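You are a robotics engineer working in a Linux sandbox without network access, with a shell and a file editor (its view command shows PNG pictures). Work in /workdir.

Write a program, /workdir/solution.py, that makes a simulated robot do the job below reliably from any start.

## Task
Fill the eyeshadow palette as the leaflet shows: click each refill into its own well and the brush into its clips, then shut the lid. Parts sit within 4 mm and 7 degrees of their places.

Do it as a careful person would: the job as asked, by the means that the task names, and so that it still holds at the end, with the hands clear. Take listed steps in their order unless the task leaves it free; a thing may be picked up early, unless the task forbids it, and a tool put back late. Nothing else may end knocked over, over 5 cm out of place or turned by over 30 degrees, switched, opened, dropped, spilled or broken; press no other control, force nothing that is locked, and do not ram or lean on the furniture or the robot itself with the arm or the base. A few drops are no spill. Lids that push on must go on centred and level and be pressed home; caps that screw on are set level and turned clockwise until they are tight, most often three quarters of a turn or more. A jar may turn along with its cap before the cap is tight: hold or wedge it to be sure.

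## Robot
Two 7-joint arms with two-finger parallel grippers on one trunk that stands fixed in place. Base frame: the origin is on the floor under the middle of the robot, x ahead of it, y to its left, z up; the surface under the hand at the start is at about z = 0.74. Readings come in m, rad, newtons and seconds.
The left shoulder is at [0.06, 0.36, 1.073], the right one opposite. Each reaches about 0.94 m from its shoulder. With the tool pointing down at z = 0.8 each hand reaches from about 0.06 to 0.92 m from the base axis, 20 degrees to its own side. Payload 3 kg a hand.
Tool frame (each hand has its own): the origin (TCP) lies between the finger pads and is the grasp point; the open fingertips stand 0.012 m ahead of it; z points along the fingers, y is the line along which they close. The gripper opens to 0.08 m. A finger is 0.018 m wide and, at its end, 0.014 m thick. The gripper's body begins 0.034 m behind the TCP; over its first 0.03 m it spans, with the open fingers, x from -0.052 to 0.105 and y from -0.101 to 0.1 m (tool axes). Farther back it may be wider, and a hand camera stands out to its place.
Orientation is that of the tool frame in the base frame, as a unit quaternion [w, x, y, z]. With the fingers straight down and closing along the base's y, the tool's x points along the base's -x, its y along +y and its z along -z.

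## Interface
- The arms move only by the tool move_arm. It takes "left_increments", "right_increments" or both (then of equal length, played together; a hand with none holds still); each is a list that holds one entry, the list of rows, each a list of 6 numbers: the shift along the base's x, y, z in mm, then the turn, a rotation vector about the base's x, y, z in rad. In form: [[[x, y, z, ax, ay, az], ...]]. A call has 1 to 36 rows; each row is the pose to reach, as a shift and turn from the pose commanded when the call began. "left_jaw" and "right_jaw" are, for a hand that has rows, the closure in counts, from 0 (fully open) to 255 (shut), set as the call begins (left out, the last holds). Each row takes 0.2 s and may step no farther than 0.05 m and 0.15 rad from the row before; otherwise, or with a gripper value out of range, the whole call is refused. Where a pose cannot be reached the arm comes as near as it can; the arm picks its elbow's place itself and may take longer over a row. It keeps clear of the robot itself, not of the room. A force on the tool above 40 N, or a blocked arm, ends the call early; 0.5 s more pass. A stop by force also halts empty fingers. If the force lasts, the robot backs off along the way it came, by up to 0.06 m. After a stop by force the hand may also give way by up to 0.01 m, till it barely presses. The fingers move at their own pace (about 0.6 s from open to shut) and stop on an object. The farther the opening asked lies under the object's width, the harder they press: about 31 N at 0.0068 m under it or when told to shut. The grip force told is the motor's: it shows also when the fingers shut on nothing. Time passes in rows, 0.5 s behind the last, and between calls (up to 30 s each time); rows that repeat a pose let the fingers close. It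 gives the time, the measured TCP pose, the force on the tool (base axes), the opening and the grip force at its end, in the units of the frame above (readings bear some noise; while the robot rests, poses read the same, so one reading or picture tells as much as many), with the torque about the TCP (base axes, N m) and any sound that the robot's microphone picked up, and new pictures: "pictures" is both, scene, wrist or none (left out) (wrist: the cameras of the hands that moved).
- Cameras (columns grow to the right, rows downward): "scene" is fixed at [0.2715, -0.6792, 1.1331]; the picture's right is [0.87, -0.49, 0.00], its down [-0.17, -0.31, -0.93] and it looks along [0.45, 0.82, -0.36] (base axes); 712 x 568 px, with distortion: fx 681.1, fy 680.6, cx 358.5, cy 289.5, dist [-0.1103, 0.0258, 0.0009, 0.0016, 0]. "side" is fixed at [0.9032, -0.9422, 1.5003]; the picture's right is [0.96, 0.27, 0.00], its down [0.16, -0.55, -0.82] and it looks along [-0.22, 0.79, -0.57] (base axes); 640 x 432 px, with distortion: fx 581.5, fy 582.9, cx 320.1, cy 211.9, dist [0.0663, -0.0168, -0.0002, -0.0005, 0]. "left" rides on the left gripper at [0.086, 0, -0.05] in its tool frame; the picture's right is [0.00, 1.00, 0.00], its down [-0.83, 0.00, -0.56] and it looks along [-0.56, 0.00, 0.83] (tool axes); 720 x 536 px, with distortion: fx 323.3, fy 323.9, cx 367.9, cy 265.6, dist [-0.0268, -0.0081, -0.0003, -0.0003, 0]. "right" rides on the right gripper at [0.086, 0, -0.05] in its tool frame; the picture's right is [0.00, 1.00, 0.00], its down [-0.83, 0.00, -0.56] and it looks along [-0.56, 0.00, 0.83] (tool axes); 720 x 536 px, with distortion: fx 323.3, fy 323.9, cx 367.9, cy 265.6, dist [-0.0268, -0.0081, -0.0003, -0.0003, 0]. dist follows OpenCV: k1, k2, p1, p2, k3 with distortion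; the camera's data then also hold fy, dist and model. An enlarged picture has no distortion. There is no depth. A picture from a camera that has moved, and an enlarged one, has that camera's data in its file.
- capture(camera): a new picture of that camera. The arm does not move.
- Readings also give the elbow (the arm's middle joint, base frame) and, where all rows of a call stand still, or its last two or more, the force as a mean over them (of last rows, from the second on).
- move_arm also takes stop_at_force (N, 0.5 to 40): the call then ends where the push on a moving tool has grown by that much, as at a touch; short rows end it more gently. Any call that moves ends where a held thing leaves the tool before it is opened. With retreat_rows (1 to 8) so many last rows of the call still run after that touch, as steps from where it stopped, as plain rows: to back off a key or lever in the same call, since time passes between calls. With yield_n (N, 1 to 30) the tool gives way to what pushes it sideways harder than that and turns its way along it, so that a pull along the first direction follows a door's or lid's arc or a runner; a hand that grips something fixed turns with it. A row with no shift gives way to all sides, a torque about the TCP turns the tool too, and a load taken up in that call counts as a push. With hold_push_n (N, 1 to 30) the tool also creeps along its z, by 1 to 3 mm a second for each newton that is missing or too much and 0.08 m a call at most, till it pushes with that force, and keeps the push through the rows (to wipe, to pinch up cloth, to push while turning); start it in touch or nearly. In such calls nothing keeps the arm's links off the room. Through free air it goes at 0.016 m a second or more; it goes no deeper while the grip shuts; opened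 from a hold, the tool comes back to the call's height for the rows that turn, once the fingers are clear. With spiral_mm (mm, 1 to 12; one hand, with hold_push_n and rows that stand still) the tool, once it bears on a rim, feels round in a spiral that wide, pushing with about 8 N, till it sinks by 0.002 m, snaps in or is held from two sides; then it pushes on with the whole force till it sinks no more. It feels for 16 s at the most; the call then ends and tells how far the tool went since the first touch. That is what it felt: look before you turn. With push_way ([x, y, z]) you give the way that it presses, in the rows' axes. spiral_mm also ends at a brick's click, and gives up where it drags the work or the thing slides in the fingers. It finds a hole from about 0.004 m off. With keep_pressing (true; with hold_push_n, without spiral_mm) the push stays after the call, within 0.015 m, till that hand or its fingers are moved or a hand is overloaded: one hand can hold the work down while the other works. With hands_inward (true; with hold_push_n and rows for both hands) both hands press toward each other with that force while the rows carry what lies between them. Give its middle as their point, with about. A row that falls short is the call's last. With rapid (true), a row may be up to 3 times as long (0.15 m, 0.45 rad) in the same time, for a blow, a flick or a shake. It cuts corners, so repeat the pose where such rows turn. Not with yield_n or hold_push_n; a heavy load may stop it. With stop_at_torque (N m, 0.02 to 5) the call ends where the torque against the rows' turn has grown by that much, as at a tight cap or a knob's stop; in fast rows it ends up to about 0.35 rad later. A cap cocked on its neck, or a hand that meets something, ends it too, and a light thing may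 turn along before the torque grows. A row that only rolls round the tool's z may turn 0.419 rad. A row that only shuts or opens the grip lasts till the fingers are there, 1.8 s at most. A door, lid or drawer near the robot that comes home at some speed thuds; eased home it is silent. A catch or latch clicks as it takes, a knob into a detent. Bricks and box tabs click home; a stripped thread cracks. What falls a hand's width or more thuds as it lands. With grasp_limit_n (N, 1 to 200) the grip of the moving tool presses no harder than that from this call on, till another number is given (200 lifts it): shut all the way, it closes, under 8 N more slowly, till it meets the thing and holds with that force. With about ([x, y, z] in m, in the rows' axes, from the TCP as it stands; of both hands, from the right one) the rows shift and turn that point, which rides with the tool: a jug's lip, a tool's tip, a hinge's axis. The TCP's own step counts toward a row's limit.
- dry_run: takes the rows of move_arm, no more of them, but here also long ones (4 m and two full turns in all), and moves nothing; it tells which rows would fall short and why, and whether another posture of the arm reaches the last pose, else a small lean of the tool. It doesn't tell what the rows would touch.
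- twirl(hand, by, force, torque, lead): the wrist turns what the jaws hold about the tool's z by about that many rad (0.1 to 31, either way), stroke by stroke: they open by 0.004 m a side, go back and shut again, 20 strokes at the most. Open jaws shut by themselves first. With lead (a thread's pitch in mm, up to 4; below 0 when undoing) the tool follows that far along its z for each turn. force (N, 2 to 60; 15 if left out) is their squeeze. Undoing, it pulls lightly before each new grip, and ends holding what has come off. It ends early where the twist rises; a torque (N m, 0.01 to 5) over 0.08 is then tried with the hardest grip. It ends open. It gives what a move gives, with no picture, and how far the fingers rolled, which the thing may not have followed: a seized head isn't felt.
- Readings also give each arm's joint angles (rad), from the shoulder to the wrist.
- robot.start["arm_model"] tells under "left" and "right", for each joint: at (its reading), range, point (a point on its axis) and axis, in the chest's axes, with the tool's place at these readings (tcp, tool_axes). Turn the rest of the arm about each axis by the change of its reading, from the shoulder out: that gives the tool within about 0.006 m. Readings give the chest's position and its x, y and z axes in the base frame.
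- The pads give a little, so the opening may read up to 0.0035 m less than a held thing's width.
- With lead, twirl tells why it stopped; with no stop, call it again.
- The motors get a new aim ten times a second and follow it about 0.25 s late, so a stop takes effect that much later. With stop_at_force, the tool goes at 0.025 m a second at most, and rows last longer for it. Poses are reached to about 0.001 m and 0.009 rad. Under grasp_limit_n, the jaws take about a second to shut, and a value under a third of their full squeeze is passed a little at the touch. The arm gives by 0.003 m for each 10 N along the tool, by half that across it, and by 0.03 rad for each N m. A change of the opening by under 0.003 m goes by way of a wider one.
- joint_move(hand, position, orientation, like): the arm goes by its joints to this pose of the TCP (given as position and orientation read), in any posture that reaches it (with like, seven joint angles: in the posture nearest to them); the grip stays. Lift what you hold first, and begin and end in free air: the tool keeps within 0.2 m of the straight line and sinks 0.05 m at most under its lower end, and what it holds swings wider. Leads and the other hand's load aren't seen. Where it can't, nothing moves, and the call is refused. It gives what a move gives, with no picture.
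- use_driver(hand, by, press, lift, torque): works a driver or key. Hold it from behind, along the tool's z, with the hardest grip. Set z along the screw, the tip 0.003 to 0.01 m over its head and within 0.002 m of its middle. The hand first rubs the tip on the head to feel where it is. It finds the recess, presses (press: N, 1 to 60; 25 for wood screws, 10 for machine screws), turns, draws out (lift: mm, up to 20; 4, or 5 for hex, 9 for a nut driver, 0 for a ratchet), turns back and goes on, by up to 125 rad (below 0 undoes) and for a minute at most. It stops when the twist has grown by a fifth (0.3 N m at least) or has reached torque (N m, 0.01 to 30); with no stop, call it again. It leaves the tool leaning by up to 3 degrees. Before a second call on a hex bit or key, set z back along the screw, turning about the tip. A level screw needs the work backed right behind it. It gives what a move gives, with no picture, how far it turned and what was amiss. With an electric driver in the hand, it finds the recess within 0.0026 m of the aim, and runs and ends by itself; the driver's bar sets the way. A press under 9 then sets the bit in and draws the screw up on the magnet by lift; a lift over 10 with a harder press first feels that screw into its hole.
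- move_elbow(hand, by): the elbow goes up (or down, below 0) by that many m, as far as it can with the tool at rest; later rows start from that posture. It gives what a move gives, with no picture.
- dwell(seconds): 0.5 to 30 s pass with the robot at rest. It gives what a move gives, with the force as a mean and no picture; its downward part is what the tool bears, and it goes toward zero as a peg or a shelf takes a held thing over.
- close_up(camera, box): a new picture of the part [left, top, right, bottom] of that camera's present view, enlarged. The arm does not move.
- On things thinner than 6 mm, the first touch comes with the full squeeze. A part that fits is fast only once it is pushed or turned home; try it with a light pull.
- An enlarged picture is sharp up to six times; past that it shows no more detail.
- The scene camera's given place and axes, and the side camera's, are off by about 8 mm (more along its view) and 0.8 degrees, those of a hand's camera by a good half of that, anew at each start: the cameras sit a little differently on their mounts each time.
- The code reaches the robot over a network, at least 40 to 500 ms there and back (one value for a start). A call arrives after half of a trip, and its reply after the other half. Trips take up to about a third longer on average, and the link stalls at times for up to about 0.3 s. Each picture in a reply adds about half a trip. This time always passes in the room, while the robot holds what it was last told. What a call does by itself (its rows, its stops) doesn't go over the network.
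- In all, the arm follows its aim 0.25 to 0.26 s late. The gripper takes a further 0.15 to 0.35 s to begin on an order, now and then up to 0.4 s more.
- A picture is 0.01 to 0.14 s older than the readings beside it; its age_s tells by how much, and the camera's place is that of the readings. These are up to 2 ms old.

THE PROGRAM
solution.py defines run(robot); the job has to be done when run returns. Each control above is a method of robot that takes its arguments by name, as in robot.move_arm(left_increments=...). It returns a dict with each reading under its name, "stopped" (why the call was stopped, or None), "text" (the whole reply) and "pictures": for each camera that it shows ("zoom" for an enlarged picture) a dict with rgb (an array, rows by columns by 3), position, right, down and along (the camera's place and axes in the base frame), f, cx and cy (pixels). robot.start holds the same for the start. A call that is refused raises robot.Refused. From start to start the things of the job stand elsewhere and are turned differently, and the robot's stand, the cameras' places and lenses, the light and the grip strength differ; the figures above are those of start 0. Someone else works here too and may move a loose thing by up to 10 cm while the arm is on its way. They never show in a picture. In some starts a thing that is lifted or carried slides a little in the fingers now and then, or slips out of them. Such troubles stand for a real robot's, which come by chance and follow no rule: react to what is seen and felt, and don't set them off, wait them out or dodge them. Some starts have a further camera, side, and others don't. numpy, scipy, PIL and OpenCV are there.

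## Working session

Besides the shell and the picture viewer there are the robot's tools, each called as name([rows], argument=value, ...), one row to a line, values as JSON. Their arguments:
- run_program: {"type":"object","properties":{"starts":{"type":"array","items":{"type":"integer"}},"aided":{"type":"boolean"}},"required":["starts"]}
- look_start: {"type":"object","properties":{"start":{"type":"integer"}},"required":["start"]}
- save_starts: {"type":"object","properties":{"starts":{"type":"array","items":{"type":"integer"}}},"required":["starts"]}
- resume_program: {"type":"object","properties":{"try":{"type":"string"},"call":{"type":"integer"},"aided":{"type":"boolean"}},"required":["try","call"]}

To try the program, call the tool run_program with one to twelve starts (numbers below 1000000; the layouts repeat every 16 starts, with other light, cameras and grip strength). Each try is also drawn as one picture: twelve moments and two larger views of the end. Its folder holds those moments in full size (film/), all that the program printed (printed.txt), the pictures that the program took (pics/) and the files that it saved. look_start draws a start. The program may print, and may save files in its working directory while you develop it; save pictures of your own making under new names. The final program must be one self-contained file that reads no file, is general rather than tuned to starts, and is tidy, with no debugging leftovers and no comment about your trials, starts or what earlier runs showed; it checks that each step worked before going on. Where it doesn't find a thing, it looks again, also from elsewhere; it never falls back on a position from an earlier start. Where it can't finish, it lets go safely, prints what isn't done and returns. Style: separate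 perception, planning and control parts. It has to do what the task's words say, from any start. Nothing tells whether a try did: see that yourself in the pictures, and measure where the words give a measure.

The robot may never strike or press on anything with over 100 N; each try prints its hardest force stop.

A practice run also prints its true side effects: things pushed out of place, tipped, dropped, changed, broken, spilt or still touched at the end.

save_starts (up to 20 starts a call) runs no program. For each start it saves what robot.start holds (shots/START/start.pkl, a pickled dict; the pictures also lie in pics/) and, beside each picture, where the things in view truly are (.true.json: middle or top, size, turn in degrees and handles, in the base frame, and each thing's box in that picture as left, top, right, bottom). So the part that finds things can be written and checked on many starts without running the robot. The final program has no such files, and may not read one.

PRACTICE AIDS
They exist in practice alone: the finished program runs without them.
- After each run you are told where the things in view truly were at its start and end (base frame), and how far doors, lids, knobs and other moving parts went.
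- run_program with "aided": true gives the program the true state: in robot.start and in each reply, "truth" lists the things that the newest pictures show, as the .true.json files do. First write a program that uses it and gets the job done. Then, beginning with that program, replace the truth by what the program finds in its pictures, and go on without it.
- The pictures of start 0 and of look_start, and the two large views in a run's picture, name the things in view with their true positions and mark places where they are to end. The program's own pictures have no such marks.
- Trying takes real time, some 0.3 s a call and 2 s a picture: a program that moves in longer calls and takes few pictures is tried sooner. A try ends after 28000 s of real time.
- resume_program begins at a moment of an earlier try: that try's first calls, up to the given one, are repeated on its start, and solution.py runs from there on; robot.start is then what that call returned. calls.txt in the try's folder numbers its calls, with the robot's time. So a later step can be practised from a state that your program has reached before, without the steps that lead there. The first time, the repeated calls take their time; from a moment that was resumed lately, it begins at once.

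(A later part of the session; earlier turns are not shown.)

```bash
cd /workdir; tail -n +331 src/2_planning.py
```

```text
def seat_options(world, name, hand, grips, drops=(0, 1, 2, 3.5), **yaw):
    """Ways to let a part go over its seat: as low as the fingers can come beside its neighbours."""
    lowest = 4.5 * MM if name == BRUSH else WELL_DEPTH + 0.3 * MM
    poses = [(shift(z=lowest + drop * MM) @ world.seat(name), 0.1 * drop) for drop in drops]
    return options(world, name, hand, poses, [(grip, 0) for grip in grips], [(width_of(name) + 5 * MM, 0)], **yaw)


def free_spots(world, name):
    """Places on the bare table where a part can be laid down, and taken up again for its seat."""
    room = part_box(name).half[0] + 0.025
    places = np.array([[shift(x, y, world.table)] for x in np.arange(0.42, 0.72, 0.03) for y in np.arange(-0.36, 0.4, 0.03)])
    tall = world.with_lid(LID_OPEN, *world.lid_angles).tall_things()
    free = np.minimum(gaps(places, np.array([[room, room, 0.05]]), world.low_things(name)),
                      gaps(places, np.array([[0.1, 0.1, 0.25]]), tall)) > 0
    return places[free]


def resting(name, spot, attitude):
    """The pose of a part so turned, with its lowest point just above a spot."""
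    return shift(z=np.abs(attitude[2, :3]) @ part_box(name).half + 0.5 * MM) @ spot @ attitude


def rest_options(world, name, hand, grips, attitudes, near):
    """For each grip, a way to lay a part down on the table in one of the attitudes, not far from a stance."""
    def detour(spot):
        farthest = max(length((origin(spot) - shoulder)[:2]) for shoulder in SHOULDERS.values())
        return length(origin(spot) - near[:3]) + length(origin(spot) - origin(world.case)) + 4 * max(farthest - 0.74, 0)

    spots = sorted(free_spots(world, name), key=detour)
    poses = [(resting(name, spot @ turn(z=yaw), attitude), cost + detour(spot))
             for spot in spots[:3] + spots[6:30:8] for yaw in np.arange(0, 360, 30) * DEG for attitude, cost in attitudes]
    if not poses:
        return [Option(np.inf, hand, grip, near, WIDEST) for grip in grips]
    return options(world, name, hand, poses, [(grip, 0) for grip in grips], [(width_of(name) + 8 * MM, 0)], near)


def rated_picks(world, name, hand, grips, tried, near=None):
    """Ways to take a part up where it lies; those that were tried before cost more."""
    picks = pick_options(world, name, hand, [(world.loose[name], 0)], grips, near=near)
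    return [pick._replace(cost=pick.cost + 0.6 * sum(hand == old.hand and effort(old.stance, pick.stance) < 0.02
                                                     for old in tried)) for pick in picks]


def plan_relay(world, name, tried):
    """The pick after which a part can be laid down in the open, a quarter turn nearer to upright if it
    has fallen over.  None if there is none."""
    facing = 1 if name == BRUSH else world.loose[name][2, 2]
    if facing > 0.6:
        grips, attitudes = grips_for(name) + (end_grips() if name == BRUSH else []), UPRIGHT
    elif facing > -0.6:
        grips, attitudes = corner_grips(name), FROM_SIDE
    else:
        plain = [(grip_at(name, 0, depth), 1.6 / depth) for depth in (9, 4.2)]
        grips, attitudes = [(grip @ turn(x=np.pi), cost) for grip, cost in corner_grips(name) + plain], FROM_BACK
    best = np.inf, None
    for hand in HANDS:
        picks = cheapest_first(rated_picks(world, name, hand, grips, tried))[:4 if facing > 0.6 else None]
        if picks:
            places = rest_options(world, name, hand, [pick.grip for pick in picks], attitudes, picks[0].stance)
            for pick, place in zip(picks, places):
                if pick.cost + place.cost < best[0]:
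                    best = pick.cost + place.cost, Transfer(pick, attitudes)
    return best[1]


def plan_transfer(world, name, busy, tried):
    """The next pick of a loose part: for its seat if one grip serves both ends well, otherwise for a
    spot from which one does.  None if no hand can take it up."""
    if name != BRUSH and world.loose[name][2, 2] <= 0.6:
        return plan_relay(world, name, tried)
    grips = [(grip, cost) for grip, cost in grips_for(name) if in_sight(grip)]
    picks, places = [], []
    for hand in HANDS:
        places += seat_options(world, name, hand, [grip for grip, _ in grips])
        near = min(places[-len(grips):], key=lambda place: place.cost).stance
        picks += rated_picks(world, name, hand, grips, tried, near)
    pick_costs = np.array([pick.cost + 0.1 * (pick.hand != busy) for pick in picks])
    place_costs = np.array([place.cost for place in places])
    direct = pick_costs + place_costs
    in_two_goes = pick_costs.min() + (place_costs + [cost for _, cost in grips] * len(HANDS)).min()
    if not np.isfinite(direct.min()):
        return plan_relay(world, name, tried)
    worth_two_goes = direct.min() > in_two_goes + 0.45 + 0.3 * len(tried)
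    return worth_two_goes and plan_relay(world, name, tried) or Transfer(picks[direct.argmin()], None)


# ---- pressing and shoving with shut fingers ------------------------------------------

def leaning_tools(most, step):
    """Axes of the tool at all yaws and leaning all ways up to an angle, with a cost for each."""
    leans = [lean for lean in itertools.product(np.arange(-most, most + 1, step) * DEG, repeat=2)
             if np.hypot(*lean) <= (most + step / 2) * DEG]
    tools = tools_at([(0, 0, 0, *lean, yaw) for lean in leans for yaw in np.arange(0, 360, 15) * DEG])
    return tools, np.arccos(np.clip(-tools[:, 2, 2], -1, 1)) + np.abs(tools[:, 2, :2]).min(1)


def tips_on_top(name, pose, axes):
    """The poses at which the lowest part of the fingertips is just above the middle of a part's top."""
    half = part_box(name).half
    rise = half[2] if name == BRUSH else half[np.abs(pose[2, :3]).argmax()] / np.abs(pose[2, :3]).max()
    lowest = np.c_[-np.clip(axes[:, 2, :2] / 0.03, -1, 1) * [8 * MM, 13 * MM], np.full(len(axes), FINGERTIP)]
    tools = axes.copy()
    tools[:, :3, 3] = origin(pose) + (rise + 2 * MM) * UP - (axes[:, :3, :3] @ lowest[..., None])[..., 0]
    return tools


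def tips_beside_brush(pose, way, axes):
    """The poses at which the fingertips stand low behind the brush, to rake it this way."""
    corners = (CORNERS * [9, 14.5, 3] + [0, 0, 9]) * MM @ axes[:, :3, :3].transpose(0, 2, 1)
    tools = axes.copy()
    tools[:, :3, 3] = origin(pose) - np.outer(BRUSH_RADIUS + 2 * MM + (corners @ way).max(1), way)
    tools[:, 2, 3] -= 3 * MM + corners[..., 2].min(1)
    return tools


def plan_press(world, name, stances_now, busy):
    """The hand and stance with which to press on a part; None for both if there are none."""
    axes, costs = leaning_tools(32, 8)
    best = np.inf, None, None
    for hand in HANDS:
        stances = stances_of(hand, tips_on_top(name, world.loose[name], axes))
        cost = (costs + approach_strain(hand, stances, 0, world.obstacles(name)) + 0.3 * (hand != busy)
                + 0.02 * np.abs(stances[:, 5] - stances_now[hand][5]))
        if cost.min() < best[0]:
            best = cost.min(), hand, stances[cost.argmin()]
    return best[1:]


def offset_from_seat(world, name):
    """How far a loose part lies from its seat, along the seat's axes, and how far it is turned from it."""
    miss = inverse(world.seat(name)) @ world.loose[name]
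    turned = (np.arccos(min(1, abs(miss[0, 0]))) if name == BRUSH
              else max(abs(wrapped(yaw_of(miss), np.pi / 2)), angle_between(miss[:3, 2], UP)))
    return origin(miss), turned


def lies_at_seat(world, name):
    """Whether a loose part needs no more than to be slid and pressed."""
    offset, turned = offset_from_seat(world, name)
    return length(offset[:2] / ((25, 3) if name == BRUSH else (8, 8))) < MM and offset[2] < 8 * MM and turned < 15 * DEG


def slide_to_seat(world, name):
    """The change of stance that centres the brush in its clips, or slides a refill off the rim of its
    well and a little farther; None if there is no need."""
    seat, pose = world.seat(name), world.loose[name]
    offset, _ = offset_from_seat(world, name)
    if name == BRUSH:
        return np.r_[-offset[0] * seat[:3, 0], 0, 0, 0] if abs(offset[0]) > 2.5 * MM else None
    way = (origin(seat) - origin(pose)) * [1, 1, 0]
    return np.r_[way + unit(way) * MM, 0, 0, wrapped(yaw_of(seat) - yaw_of(pose), np.pi / 2)] if offset[2] > 3 * MM else None


def worth_of_shove(world, name, way):
    """What it costs to take a part up after it has slid along a way; infinity if it would hit something."""
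    pose = world.loose[name]
    path = np.array([shift(*way * share + 1.5 * MM * UP) @ pose for share in np.linspace(0, 1, 12)])[:, None]
    room = gaps(path, part_box(name).half[None], world.things(name))[:, 0]
    if room.min() < min(room[0], 2 * MM) - 0.5 * MM:
        return np.inf
    ends = [shift(*way * share) @ pose @ turn(z=yaw) for share, yaw in ((0.75, -0.15), (1, 0.15))]
    grips = [(grip, cost) for grip, cost in grips_for(name) if cost < 0.85]
    picks = [min(pick.cost for hand in HANDS for pick in pick_options(world, name, hand, [(end, 0)], grips)) for end in ends]
    nearer = length(origin(ends[1])[:2] - [0.5, 0]) - length(origin(pose)[:2] - [0.5, 0])
    return np.mean(np.minimum(picks, 3 + 10 * nearer)) + 3 * length(way)


def plan_shove(world, name):
    """How to bring out a part that no grip reaches: by dragging it with the fingertips on its top, or
    by raking the brush sideways.  None if it can't be done."""
    pose, obstacles = world.loose[name], world.obstacles(name)
    if (np.abs(apply(inverse(world.case), origin(pose))[:2]) < CASE_HALF).all():
        return None
    turns = np.arange(0, 360, 90 if name == BRUSH else 20)
    best = Shove(np.inf, *[None] * 4)
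    for turned in turns:
        heading = (turn(z=yaw_of(pose) + turned * DEG))[:3, 0]
        from_above = name != BRUSH or turned % 180 == 0
        axes, costs = leaning_tools(50, 10) if from_above else leaning_tools(12, 6)
        tools = tips_on_top(name, pose, axes) if from_above else tips_beside_brush(pose, heading, axes)
        ways = [(worth_of_shove(world, name, heading * distance), heading * distance) for distance in (0.04, 0.08, 0.135)]
        for hand in HANDS if min(worth for worth, _ in ways) < best.cost else ():
            stances = stances_of(hand, tools)
            cost = costs + approach_strain(hand, stances, 0, obstacles) + 0.5 * from_above
            done = 0 * heading
            for worth, way in ways:
                for step in np.linspace(done, way, 4)[1:]:
                    free = np.isfinite(cost)
                    cost[free] += 0.1 * strain(*slack(hand, stances[free] + np.r_[step, 0, 0, 0], 0, obstacles)) if free.any() else 0
                done = way
                if cost.min() + worth < best.cost:
                    best = Shove(cost.min() + worth, hand, stances[cost.argmin()], way, from_above)
    return best if np.isfinite(best.cost) else None


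# ---- the lid -------------------------------------------------------------------------

LID_RAISED, WALL_OPENING = 85 * DEG, 16 * MM


def lid_gap(tools, lids, boxes):
    """The gaps between boxes that ride on the tools and the lid at these frames."""
    lid = lid_box(np.eye(4))
    return np.min([separation(tools @ b.pose, b.half[None], lids @ lid.pose, lid.half[None]) for b in boxes], 0)


def behind_lid(lids, axes, aside):
    """The poses at which shut fingers with these axes reach over the lid's edge and just touch its
    outside.  They start deep and slide toward the edge; sliding the other way would jam the lid."""
    overhang = np.clip(lids[:, :3, 2] @ axes[:3, 2], 0, 1)
    tools = np.tile(axes @ shift(z=-FINGERTIP), (len(lids), 1, 1))
    tools[:, :3, 3] += [apply(lid, (depth - LID_LENGTH, aside, LID_THICKNESS))
                        for lid, depth in zip(lids, 14 * MM * np.sqrt(1 - overhang ** 2))]
    for step in 0.02 * 0.5 ** np.arange(9):
        tools[:, :3, 3] -= np.sign(lid_gap(tools, lids, finger_boxes(0)))[:, None] * step * lids[:, :3, 2]
    return tools


def stroke_along(world, hand, entry, tools, lids, opening, cost):
    stances = stances_of(hand, [entry, *tools])
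    room, spare = slack(hand, stances, opening, world.obstacles(LID))
    room = min(room.min(), lid_gap(tools, lids, HAND_BOXES).min() - 5 * MM)
    cost += strain(room, spare.min()) if np.abs(np.diff(stances[:, 5])).max() < 1 else np.inf
    return Stroke(cost, hand, stances[0], stances[1:])


def plan_pushes(world, start):
    """Ways to push the lid shut from behind, from an angle on."""
    lids = np.array([lid_frame(world.case, angle) for angle in np.linspace(start + 6 * DEG, 0, 45)])
    strokes = []
    for hand, quarter, lean, aside in itertools.product(HANDS, range(4), (0, 10 * DEG, 20 * DEG), (0, -0.03, 0.03)):
        way = bearing(hand, origin(world.case))
        axes = turn(lean * np.sin(way), -lean * np.cos(way)) @ turn(z=yaw_of(world.case) + quarter * np.pi / 2)
        tools = behind_lid(lids, axes @ DOWNWARD, aside)
        cost = lean + 5 * abs(aside) + 0.1 * (quarter % 2)
        strokes.append(stroke_along(world, hand, tools[0] @ shift(z=-BACK_OFF), tools, lids, 0, cost))
    return cheapest_first(strokes)


def plan_swings(world):
    """Ways to hold the lid by a side wall, from inside, all the way from raised to open."""
    lids = np.array([lid_frame(world.case, angle) for angle in np.linspace(LID_RAISED, LID_OPEN, 16)])
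    strokes = []
    for hand, side, slant, flip in itertools.product(HANDS, (-1, 1), np.array([25, 35, 45]) * DEG, (0, np.pi)):
        tip = shift(36 * MM - LID_LENGTH, side * (CASE_HALF[1] - MM), 13 * MM - 9 * MM * np.sin(slant))
        hold = tip @ turn(y=slant) @ turn(z=flip) @ shift(z=-FINGERTIP)
        entry = lids[0] @ shift(z=-0.028) @ hold
        strokes.append(stroke_along(world, hand, entry, lids @ hold, lids, WALL_OPENING, abs(slant - 40 * DEG)))
    return cheapest_first(strokes)


# ---- the choice of means -------------------------------------------------------------

def choose_means(world, name, busy, tried, used):
    """Whether to take a part as it lies, raise the lid to get at it, or shove it out first; and the
    plan for that, which is None if nothing will do.  Means that were used before cost more."""
    transfer = plan_transfer(world.with_lid(LID_OPEN), name, busy, tried)
    choices = [(transfer.pick.cost if transfer else np.inf, "take", transfer)]
    if choices[0][0] > 1.2:
        relay = plan_relay(world.with_lid(LID_RAISED), name, tried) if plan_swings(world) else None
        shove = plan_shove(world, name)
        choices += [(relay.pick.cost + 1 if relay else np.inf, "raise the lid", relay),
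                    (shove.cost + 0.4 if shove else np.inf, "shove", shove)]
    return min(choices, key=lambda choice: choice[0] + 0.3 * used.count(choice[1]))[1:]
```

```bash
cd /workdir; cat src/4_job.py
```

```text
# ======================================================================================
# The job.
# ======================================================================================

PARKED = {"left": np.array([0.36, 0.42, 1.05, 0, 0, 0]), "right": np.array([0.36, -0.42, 1.05, 0, 0, 0])}
SURVEYS = [{"left": [(0.55, 0.27, 1.12, 0, 0.2, 0), (0.66, 0.33, 1.08, 0, -0.05, 0)],
            "right": [(0.55, -0.17, 1.12, 0, 0.2, 0), (0.66, -0.22, 1.08, 0, -0.05, 0)]},
           {"left": [(0.66, 0.42, 1.06, 0.15, 0.1, -0.8), (0.62, 0.1, 1.06, 0, 0.35, -0.3)],
            "right": [(0.66, -0.35, 1.06, -0.15, 0.1, 0.8), (0.68, -0.05, 1.06, 0, 0.1, 0.2)]}]
ATTEMPTS = 12


class Job:
    def __init__(self, robot):
        self.link = Link(robot)
        self.arms = {hand: Arm(self.link, hand) for hand in HANDS}
        self.world = World()
        self.busy = None            # the hand that works; the other one is parked
        self.held = None            # the name of the part in the busy hand, and its grip
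        self.calibrated = False
        self.unsure = set()         # things that may not be where the world has them
        self.picks = {name: [] for name in PARTS}       # the picks that were tried
        self.means = {name: [] for name in PARTS}       # and the means of getting at each part
        self.presses = 0            # the presses in vain since the last pick

    @property
    def arm(self):
        return self.arms[self.busy]

    def stances(self):
        return {hand: arm.stance for hand, arm in self.arms.items()}

    # ---- getting about ---------------------------------------------------------------

    def park(self, hand):
        self.busy = hand
        if effort(self.arm.stance, PARKED[hand]) > 0.02:
            self.travel(PARKED[hand], WIDEST)
        if self.arm.swivel > 0.3:
            self.arm.untwist()

    def use(self, hand):
        """Makes a hand the busy one, after parking the other."""
        self.park(HANDS[1 - HANDS.index(hand)])
        if self.arms[hand].swivel > 0.45:
            self.park(hand)
        self.busy = hand

    def travel(self, goal, opening=None):
        """Takes the busy hand to a stance by a free path, and its fingers to an opening."""
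        name, grip = self.held or (None, None)
        held = Box(grip, part_box(name).half) if name else None
        obstacles = self.world.obstacles(name)
        if opening is not None and slack(self.busy, self.arm.stance, opening, obstacles)[0][0] < 0:
            self.arm.move(backed(self.arm.stance, 0.02), SLOW)
        path = plan_path(self.busy, self.arm.stance, goal, max(self.arm.opening, opening or 0), obstacles, held)
        if path is None:
            raise Setback(f"no free path for the {self.busy} hand")
        for stance in path:
            self.arm.move(stance, CARRYING if name else FAST, opening)
            if name and not self.arm.holds(name):
                raise Setback(f"the {name} slipped out of the fingers")
        if opening is not None and abs(self.arm.opening - opening) > 2 * MM:
            self.arm.set_fingers(opening)

    def descend(self, stance):
        """The last stretch to a stance; tells whether nothing was felt in the way."""
        self.arm.move(backed(stance, BACK_OFF / 2), SLOW)
        return self.arm.move(stance, CREEPING * 1.5, stop_at_force=7)

    def back_off(self):
        self.arm.move(backed(self.arm.stance), SLOW)

    # ---- finding things --------------------------------------------------------------

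    def survey(self, round_):
        """Whole views of the table from both hands; from other places in every other round."""
        views = []
        for hand in sorted(HANDS, key=lambda hand: hand != self.busy):
            self.use(hand)
            for stance in SURVEYS[round_ % len(SURVEYS)][hand]:
                self.travel(np.array(stance), WIDEST)
                views.append(self.arm.look())
        return views

    def find_case(self, views):
        world = self.world
        for spot in spot_case(self.overview_of(views)):
            self.use("left" if spot[1, 3] > 0 else "right")
            self.travel(viewing_stance(self.busy, origin(spot), 0.34, 0, -0.1), WIDEST)
            case, agreeing = orient_case(self.arm.look_at(origin(spot), 0.11), spot, world.seated)
            if agreeing > 0.6:
                return case
        raise Setback("the case was not found")

    def calibrate_cameras(self):
        cases = []
        for hand in sorted(HANDS, key=lambda hand: hand != self.busy):
            self.use(hand)
            views = []
            for stance in plan_calibration(self.world, hand):
                self.travel(stance, WIDEST)
                views.append(self.arm.look_at(origin(self.world.case), 0.1))
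            case, agreeing = calibrate(views, self.world.case) if len(views) > 2 else (None, 0)
            if agreeing <= 0.6:
                raise Setback(f"the {hand} camera could not be calibrated on the case")
            cases.append(case)
        self.world.case = frame((origin(cases[0]) + origin(cases[1])) / 2, cases[1][:3, :3])
        self.world.table = self.world.case[2, 3] - CASE_HEIGHT

    def overview_of(self, views):
        leaflet = [] if self.world.leaflet is None else leaflet_boxes(self.world.leaflet)
        return Overview(views, self.world.table, grown(leaflet, 6 * MM))

    def explore(self, round_):
        """Finds the leaflet, the case, the boards and the parts, or those of them that have moved."""
        world = self.world
        self.unsure.add(CASE)
        views = self.survey(round_)
        if not self.calibrated:
            self.find_surroundings(views)
        world.case = self.find_case(views)
        if not self.calibrated:
            self.calibrate_cameras()
            self.find_surroundings(views)
            self.calibrated = True
        overview = self.overview_of(views)
        world.boards = find_boards(overview)
        self.unsure.discard(CASE)
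        spots = {name: self.spots_of(overview, name) for name in PARTS if name not in world.seated}
        for name in sorted(spots, key=lambda name: sum(spot[1, 3] for spot in spots[name][:1]), reverse=self.busy == "left"):
            known = [world.loose[name]] if name in world.loose else []
            if name in self.unsure or not any(length(origin(a) - origin(b)) < 0.015 for a in known for b in spots[name]):
                self.examine(name, spots[name] + known + [world.seat(name)] * bool(self.picks[name]), round_ > 0)

    def find_surroundings(self, views):
        overview = Overview(views, self.world.table)
        self.world.wall, self.world.leaflet = find_wall(overview), find_leaflet(overview)
        if self.world.leaflet is None:
            raise Setback("the leaflet was not found")

    @staticmethod
    def spots_of(overview, name):
        return spot_brush(overview) if name == BRUSH else spot_refill(overview, name)

    def close_view(self, point, radius, other_eye=None):
        """An enlarged picture of the surroundings of a point; None if no hand can get one."""
        hand, stance = plan_look(self.world, point, self.stances(), self.busy, other_eye)
        if hand is None:
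            return None
        self.use(hand)
        self.travel(stance, WIDEST)
        return self.arm.look_at(point, radius)

    def pose_near(self, name, spot, thorough):
        """The pose of a part that lies near a spot, from close views; None if it isn't seen."""
        radius = 0.075 if name == BRUSH else 0.045
        view = self.close_view(origin(spot), radius)
        if view is None:
            return None
        pose = None if name == BRUSH else fit_refill(view, name, spot, self.world.low_things(name))
        if name == BRUSH or pose is None and thorough:
            second = self.close_view(origin(spot), radius, origin(view.pose))
            return fit_brush([view, second], spot) if name == BRUSH else fit_refill(second, name, spot, self.world.low_things(name))
        return pose

    def examine(self, name, spots, thorough=True):
        """Looks at the spots in turn until the part is found; tells whether it was."""
        self.world.loose.pop(name, None)
        for spot in spots:
            pose = self.pose_near(name, spot, thorough)
            if pose is not None and 2 * MM < pose[2, 3] - self.world.table < 45 * MM:
                self.world.loose[name] = pose
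                self.unsure.discard(name)
                return True
        return False

    def locate(self, name, round_):
        """Makes sure where a part lies: where it was last, or else anywhere on the table."""
        if name in self.unsure and name in self.world.loose:
            self.examine(name, [self.world.loose[name]])
        if name not in self.world.loose or CASE in self.unsure:
            self.explore(round_)
        if name not in self.world.loose:
            raise Setback(f"the {name} was not found")

    def check_case(self, round_):
        view = self.close_view(origin(self.world.case), 0.1)
        case, agreeing = fit_case([view] if view else [], self.world.case, self.world.seated, rough=True)
        if agreeing > 0.5:
            self.world.case = case
        else:
            self.explore(round_)

    def measure(self, name, near, radius=0.04):
        """The pose of a part close to the fingers, and the view that shows it."""
        view = self.arm.look_at(origin(near), max(radius, 0.055) if name == BRUSH else radius)
        if name == BRUSH:
            return fit_brush([view], near), view
        return fit_refill(view, name, near, self.world.low_things(name)), view

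    # ---- moving a part ---------------------------------------------------------------

    def pick(self, name, option):
        """Takes a part up, after one more look at it from just above."""
        self.picks[name].append(option)
        self.presses = 0
        self.use(option.hand)
        self.travel(backed(option.stance), option.opening)
        self.unsure.add(name)
        pose, _ = self.measure(name, self.world.loose[name])
        if pose is None:
            del self.world.loose[name]
            raise Setback(f"the {name} is no longer where it was")
        self.world.loose[name] = pose
        shallower = [(shift(z=lift * MM) @ pose, lift) for lift in (0, 0.5, 1, 1.5)]
        final = pick_options(self.world, name, self.busy, shallower, [(option.grip, 0)], near=option.stance, keep_yaw=True)[0]
        if not np.isfinite(final.cost) or effort(final.stance, option.stance) > 0.02:
            raise Setback(f"the {name} lies otherwise than expected")
        if abs(final.opening - option.opening) > 2 * MM:
            self.arm.set_fingers(final.opening)
        if not self.descend(final.stance) and effort(self.arm.stance, final.stance) > 2 * MM:
            raise Setback(f"the fingers met something on the way to the {name}")
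        self.held = name, option.grip
        self.link.sounds.clear()
        self.arm.set_fingers(0)
        self.back_off()
        if not self.arm.holds(name):
            raise Setback(f"the fingers missed the {name}")

    def let_go(self, opening):
        name, grip = self.held
        self.world.loose[name] = self.arm.tool @ grip
        self.arm.set_fingers(max(opening, self.arm.opening + 5 * MM))
        self.held = None
        self.back_off()

    def lay_down(self, attitudes):
        name, grip = self.held
        option = rest_options(self.world, name, self.busy, [grip], attitudes, self.arm.stance)[0]
        if not np.isfinite(option.cost):
            raise Setback(f"there is no place for the {name}")
        self.travel(backed(option.stance))
        self.descend(option.stance)
        self.let_go(option.opening)

    def shove(self, name, shove):
        self.use(shove.hand)
        self.travel(backed(shove.stance), 0)
        self.unsure.add(name)
        self.descend(shove.stance)
        if shove.from_above:
            self.arm.drag(np.r_[shove.way, 0, 0, 0])
        else:
            self.arm.move(shove.stance + np.r_[shove.way, 0, 0, 0], CREEPING * 2, stop_at_force=7)
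        self.world.loose[name] = shift(*(self.arm.stance - shove.stance)[:2]) @ self.world.loose[name]
        self.back_off()

    def aim_at_seat(self, name, near):
        """Measures the held part and the case in one picture; gives the way to let go, from there."""
        world = self.world
        pose, view = self.measure(name, self.arm.tool @ self.held[1], 0.055)
        if pose is None or abs((inverse(self.arm.tool) @ pose)[1, 3]) > 3 * MM:
            raise Setback(f"the {name} is not seen between the fingers")
        self.held = name, inverse(self.arm.tool) @ pose
        case, agreeing = fit_case([view], world.case, world.seated, [Box(pose, part_box(name).half + MM)])
        if agreeing < 0.5:
            self.unsure.add(CASE)
            raise Setback("the case is no longer where it was")
        world.case = case
        option = seat_options(world, name, self.busy, [self.held[1]], np.arange(0, 5, 0.5), near=near, keep_yaw=True)[0]
        if not np.isfinite(option.cost) or effort(option.stance, near) > 0.06:
            raise Setback(f"the {name} sits too badly in the fingers")
        return option

    def set_in(self, name):
        """Carries the held part to its seat, lines it up by sight and lets it go."""
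        option = seat_options(self.world, name, self.busy, [self.held[1]], near=self.arm.stance)[0]
        self.travel(option.stance + np.r_[0, 0, 0.02, 0, 0, 0])
        option = self.aim_at_seat(name, option.stance)
        self.arm.move(option.stance + np.r_[0, 0, 0.008, 0, 0, 0], SLOW)
        for look in range(6):
            self.arm.move(option.stance, CREEPING)
            option = self.aim_at_seat(name, option.stance)
            miss = inverse(tools_at(option.stance)[0] @ option.grip) @ self.arm.tool @ option.grip
            beside = length(miss[:2, 3] * [0.3 if name == BRUSH else 1, 1])
            if beside < 0.7 * MM and abs(yaw_of(miss)) < DEG and miss[2, 3] < (1 + 0.5 * look) * MM:
                break
        self.let_go(option.opening)
        pose, _ = self.measure(name, self.world.seat(name))
        if pose is None:
            raise Setback(f"the {name} is not seen in its seat")
        self.world.loose[name] = pose
        self.unsure.discard(name)

    def click_home(self, name):
        """Presses a part that lies at its seat until it snaps; one that lies a little aside is slid in first."""
        hand, stance = plan_press(self.world, name, self.stances(), self.busy)
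        if hand is None:
            raise Setback(f"no hand can press the {name}")
        self.use(hand)
        self.travel(backed(stance, 0.015), 0)
        self.unsure.add(name)
        self.presses += 1
        self.arm.move(stance, SLOW)
        slide = slide_to_seat(self.world, name)
        if slide is not None:
            self.arm.drag(slide)
        for force in (4, 8):
            self.arm.press(-UP, 0.014, force)
            if self.link.heard("snap", "click"):
                break
        self.back_off()
        if not self.link.heard("snap", "click"):
            raise Setback(f"the {name} did not snap in")
        self.link.sounds.clear()
        del self.world.loose[name]
        self.world.seated.append(name)
        self.presses = 0

    def fetch(self, name, attempt):
        """Takes a part to its seat, or else nearer to that: out of a corner, or to where a better grip is had."""
        means, plan = choose_means(self.world, name, self.busy, self.picks[name], self.means[name])
        if plan is None:
            raise Setback(f"no hand can get at the {name}")
        self.means[name].append(means)
        if means == "shove":
            self.shove(name, plan)
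            return
        self.swing_lid(attempt, LID_RAISED if means == "raise the lid" else LID_OPEN)
        self.pick(name, plan.pick)
        if plan.attitudes is None:
            self.set_in(name)
        else:
            self.lay_down(plan.attitudes)

    def fill(self, name, attempt):
        """One try at getting a part from where it lies into its seat."""
        self.locate(name, attempt)
        if not lies_at_seat(self.world, name) or self.presses >= 3:
            self.fetch(name, attempt)
        if name not in self.unsure and lies_at_seat(self.world, name):
            self.click_home(name)

    # ---- the lid ---------------------------------------------------------------------

    def begin_stroke(self, strokes, attempt, opening):
        """Takes a hand to the first stance of a stroke, another one at each attempt; gives the rest."""
        if not strokes:
            raise Setback("no hand can get at the lid")
        stroke = strokes[attempt % len(strokes)]
        self.use(stroke.hand)
        self.travel(stroke.entry, opening)
        if not self.arm.move(stroke.stances[0], CREEPING * 1.5, stop_at_force=7):
            self.arm.move(stroke.entry, SLOW)
            raise Setback("the fingers met something on the way to the lid")
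        return stroke

    def sweep(self, stances):
        for stretch in np.array_split(stances, len(stances) // 16 + 1):
            if self.arm.play(tools_at(stretch), stop_at_force=12):
                raise Setback("the lid does not give way")

    def swing_lid(self, attempt, angle):
        """Open fingers go along with the lid until it is wide open; to raise it they come back pinching it."""
        if list(self.world.lid_angles) == [angle]:
            return
        stroke = self.begin_stroke(plan_swings(self.world), attempt, WALL_OPENING)
        self.world.lid_angles = np.linspace(LID_RAISED, LID_OPEN, 4)
        try:
            self.sweep(stroke.stances[1:])
            if angle == LID_RAISED:
                self.arm.set_fingers(0, grasp_limit_n=GENTLE_GRIP)
                if self.arm.opening < 0.8 * MM:
                    raise Setback("the fingers missed the lid")
            self.sweep(stroke.stances[-2::-1])
        finally:
            self.arm.set_fingers(WALL_OPENING, grasp_limit_n=FULL_GRIP)
            self.arm.move(stroke.entry, SLOW)
        self.world.lid_angles = [angle]

    def shut_lid(self, attempt):
        """Pushes the lid down from behind until it clicks; a lid too near the leaflet is raised first."""
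        if attempt % 3 == 0:
            self.check_case(attempt // 3)
        pushes = plan_pushes(self.world, LID_OPEN)
        if not pushes or pushes[0].cost > 0.4 and attempt % 2 == 0:
            self.swing_lid(attempt // 2, LID_RAISED)
            pushes = plan_pushes(self.world, LID_RAISED)
        stroke = self.begin_stroke(pushes, attempt // 2, 0)
        self.world.lid_angles = np.linspace(0, LID_OPEN, 10)
        self.link.sounds.clear()
        self.sweep(stroke.stances[1:-1])
        for force in (5, 10):
            self.arm.press(-UP, 0.014, force)
            if self.link.heard("snap", "click"):
                break
        down = abs(self.arm.stance[2] - stroke.stances[-1][2]) < 2.5 * MM
        self.back_off()
        if not (down and self.link.heard("snap", "click")):
            raise Setback("the lid did not click shut")
        self.world.lid_angles = [0]

    # ---- the whole -------------------------------------------------------------------

    def recover(self):
        """After a setback the hand comes clear; what it still holds is laid down, or set down where it is."""
        if self.held and not self.arm.holds(self.held[0]):
            self.world.loose[self.held[0]] = self.arm.tool @ self.held[1]
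            self.world.loose[self.held[0]][2, 3] = self.world.table + 0.01
            self.held = None
        if self.busy and self.arm.stance[2] < self.world.table + 0.045:
            self.back_off()
        if self.held:
            try:
                self.lay_down(FROM_SIDE + FROM_BACK)
            except Setback:
                self.set_down()

    def set_down(self):
        if self.held:
            self.arm.move(np.r_[self.arm.stance[:2], self.world.table, self.arm.stance[3:]], SLOW, stop_at_force=3)
            self.let_go(0)

    def persist(self, step, done):
        """Repeats a step, with the number of the attempt, until it is done."""
        troubled = False
        for attempt in range(ATTEMPTS):
            try:
                if troubled:
                    self.recover()
                troubled = False
                step(attempt)
            except Setback as setback:
                print(f"setback: {setback}")
                troubled = True
            if done():
                return True
        return False

    def do(self):
        """Does the steps in their order; gives those that are not done."""
        world = self.world
        steps = [("finding the things", self.explore, lambda: self.calibrated)]
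        steps += [(f"putting in the {name}", partial(self.fill, name), partial(world.seated.__contains__, name))
                  for name in PARTS]
        steps += [("shutting the lid", self.shut_lid, lambda: max(world.lid_angles) == 0)]
        for index, (title, step, done) in enumerate(steps):
            if not self.persist(step, done):
                return [title for title, _, _ in steps[index:]]
            print(f"done: {title}")
        return []

    def finish(self):
        self.recover()
        self.park(self.busy)


def run(robot):
    job = Job(robot)
    left_over = job.do()
    try:
        job.finish()
    except Setback as setback:
        print(f"setback: {setback}")
    print("not done: " + ", ".join(left_over) if left_over else "the palette is filled and shut")
```

```bash
cd /workdir; cat dev/dbg.py; cat dev/lg.sh; cat /tmp/a.py; cat /tmp/w.py; ls runs | tail -30
```

```text
# ---- development hooks
import pickle, traceback
np.set_printoptions(precision=2, suppress=True, linewidth=170)
DBG = dict(n=0, job=None, truth={})
import builtins
def print(*a):
    with open('log.txt', 'a') as f: builtins.print(*a, file=f)
    if str(a[0]).startswith(('not done', 'the palette')): builtins.print(*a)
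def _wrap(cls, name, after=None, before=None):
    orig = getattr(cls, name)
    def f(self, *a, **k):
        try: before and before(self, *a, **k)
        except Exception as e: print('hook', name, repr(e))
        r = orig(self, *a, **k)
        try: after and after(self, r, *a, **k)
        except Exception as e: print('hook', name, repr(e))
        return r
    setattr(cls, name, f)
def _call(link, reply, control, **k):
    DBG['n'] += 1
    for t in reply.get('truth') or []: DBG['truth'][t['name'].replace(' eyeshadow refill', '').replace('eyeshadow ', '')] = t
    extra = [l for l in reply['text'].split('\n') if l.startswith('heard') or 'short' in l or 'note' in l]
    if reply.get('stopped') and 'as much as was asked' not in reply['stopped'] or extra: print('   call', DBG['n'], control, str(reply.get('stopped'))[:100].replace('the force on the tool changed by as much as was asked','F'), [e[:100] for e in extra])
    for h in HANDS:
        q = link.readings[h + '_joint angles']
        if (h + '_increments' in k or k.get('hand') == h) and abs(q[2]) > .6: print('   twist', DBG['n'], h, np.array(q), np.array(link.readings[h + '_position']), np.array(link.readings[h + '_elbow']))
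    for cam, pic in (reply.get('pictures') or {}).items():
        j = DBG['job']; w = j.world
        info = {k2: v for k2, v in pic.items() if k2 != 'rgb'}; info['png'] = cv2.imencode('.png', pic['rgb'])[1]
        pickle.dump(dict(pic=info, hand=k['camera'], reading={a: b for a, b in link.readings.items() if a not in ('pictures', 'arm_model')}, truth=dict(DBG['truth']),
                         cams={h: (a.camera.mount, a.camera.white) for h, a in j.arms.items()}, held=j.held,
                         world=dict(table=w.table, wall=w.wall, case=w.case, leaflet=w.leaflet, boards=[tuple(b) for b in w.boards], loose=dict(w.loose), seated=list(w.seated))),
                    open(f"v{DBG['n']:03d}.pkl", 'wb'))
_wrap(Link, 'call', _call)
def _init(self, r, *a): DBG['job'] = self
_wrap(Job, '__init__', _init)
def _p(T): return 'None' if T is None else f"{(origin(T)*1000).round(1)} tilt {np.degrees(angle_between(T[:3,2],UP)):.1f} yaw {np.degrees(yaw_of(T)):.0f}"
_wrap(Job, 'examine', lambda s, r, n, spots, *a, **k: print(' examine', DBG['n'], n, len(spots), _p(s.world.loose.get(n)), DBG['truth'].get(n, {}).get('centre', '')))
_wrap(Job, 'calibrate_cameras', lambda s, r: print(' calib', _p(s.world.case), round(s.world.wall, 2), [(a.camera.mount[:3, 3] * 1000).round(1) for a in s.arms.values()]))
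def _g(grip): g = inverse(grip); return f"grip{(grip[:3,3]*1000).round(1)} p{np.degrees(np.arcsin(-g[0,2] if abs(g[0,0])>abs(g[1,0]) else -g[1,2])):.1f}"
_wrap(Job, 'pick', lambda s, r, n, o: print('  held w', s.arm.opening, _p(s.world.loose[n])), lambda s, n, o: print(' pick', DBG['n'], n, o.hand, _g(o.grip), o.stance, round(o.cost, 2)))
def _aim(s, o, n, near):
    miss = inverse(tools_at(o.stance)[0] @ o.grip) @ s.arm.tool @ o.grip
    print('  aim', DBG['n'], _g(o.grip), 'miss', (miss[:3, 3] * 1000).round(2), np.degrees(rotation_vector(miss[:3, :3])).round(1), 'drop', round(((tools_at(o.stance)[0] @ o.grip)[2, 3] - s.world.seat(n)[2, 3]) * 1000, 1))
_wrap(Job, 'aim_at_seat', _aim)
_wrap(Job, 'click_home', None, lambda s, n: print('  before press', (offset_from_seat(s.world, n)[0] * 1000).round(2), round(offset_from_seat(s.world, n)[1] * 57.3, 1)))
_wrap(Arm, 'press', lambda s, r, *a: print('  press', r, s.stance[2].round(4), s.link.readings[s.hand + '_force']))
_wrap(Job, 'lay_down', None, lambda s, o: print(' lay', DBG['n'], len(o)))
_wrap(Job, 'shove', lambda s, r, n, p: print('  shoved to', DBG['n'], _p(s.world.loose[n])), lambda s, n, p: print(' shove', DBG['n'], n, _p(s.world.loose[n]), *p))
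_wrap(Arm, 'drag', lambda s, r, c: print('  dragged', c * 1000, s.stance * 1000, s.link.readings[s.hand + '_force'], s.link.readings['text'][:120].replace('\n', ' ')))
_wrap(Job, 'check_case', lambda s, r, n: print(' case', DBG['n'], _p(s.world.case), DBG['truth'].get('palette case', {}).get('centre')))
_wrap(Arm, 'untwist', lambda s, r: s.swivel > .15 and print('   untwisted', s.hand, np.array(s.link.readings[s.hand + '_joint angles'])))
_wrap(Job, 'begin_stroke', lambda s, r, *a: print(' stroke', DBG['n'], r.hand, round(r.cost, 2), r.stances[0], r.stances[-1]))
_wrap(Job, 'sweep', lambda s, r, *a: print('  swept', DBG['n'], s.arm.stance * 1000, s.link.readings[s.busy + '_force'], s.arm.opening, s.link.readings[s.busy + '_gripper_force']))
_wrap(Job, 'descend', lambda s, r, st: r or print('   met', (s.arm.stance - st) * 1000, s.link.readings[s.busy + '_force'], s.link.readings[s.busy + '_torque']))
_run = run
def run(robot):
    try: _run(robot)
    except Exception: print('CRASH', traceback.format_exc()); builtins.print('crashed')
# sh dev/lg.sh RUNPREFIX : setbacks and outcome of each try
for d in runs/$1*; do echo "== $d $(grep -c '^done' $d/log.txt) done; $(tail -1 $d/printed.txt | cut -c1-120)"; grep -n -E "^setback|Traceback|Error|note|blocked" $d/log.txt | cut -c1-150 | head -${2:-12}; done
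import sys; sys.path.insert(0,'/workdir/dev')
from data import *
ims=[]
for r,n in [a.split(':') for a in sys.argv[1:]]:
    v,w,d=dview(f'/workdir/runs/{r}/v{int(n):03d}.pkl'); im=draw(v,[],None,.55,1.4); cv2.putText(im,f'{r} {n}',(3,16),0,.55,(0,255,255),1); ims.append(im)
tile(ims,4)
import sys; sys.path.insert(0,'/workdir/dev')
from data import *
ims=[]
for run in sorted(glob.glob('runs/019_*'))+sorted(glob.glob('runs/017_*')):
    fs=sorted(glob.glob(run+'/v*.pkl')); cams=dview(fs[25])[0].d['cams']
    vs=[]
    for f in fs[:4]:
        v,w,d=dview(f); v.camera.mount,v.camera.white=cams[d['hand']]; vs.append(v)
    x,y=np.meshgrid(np.arange(.45,.6,.004),np.arange(.55,.95,.002)); pts=np.dstack([x,y,np.full_like(x,.74)])
    pr=np.ma.masked_invalid([S.warmth(v.tints_at(pts)) for v in vs]).mean((0,2)).filled(np.nan)
    print(run[5:],S.find_wall(S.Overview(vs,.74)).__round__(2),' '.join('..' if np.isnan(a) else f'{a*100:2.0f}' for a in pr[::10]))
009_start31
010_start1
011_start21
012_start21
013_start21
014_start17
014_start21
014_start22
015_start21
015_start22
015_start24
015_start25
016_start17
016_start21
016_start25
016_start26
017_start18
017_start19
017_start20
017_start29
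017_start30
017_start31
019_start32
019_start35
019_start39
019_start41
019_start42
019_start43
019_start44
019_start47
```

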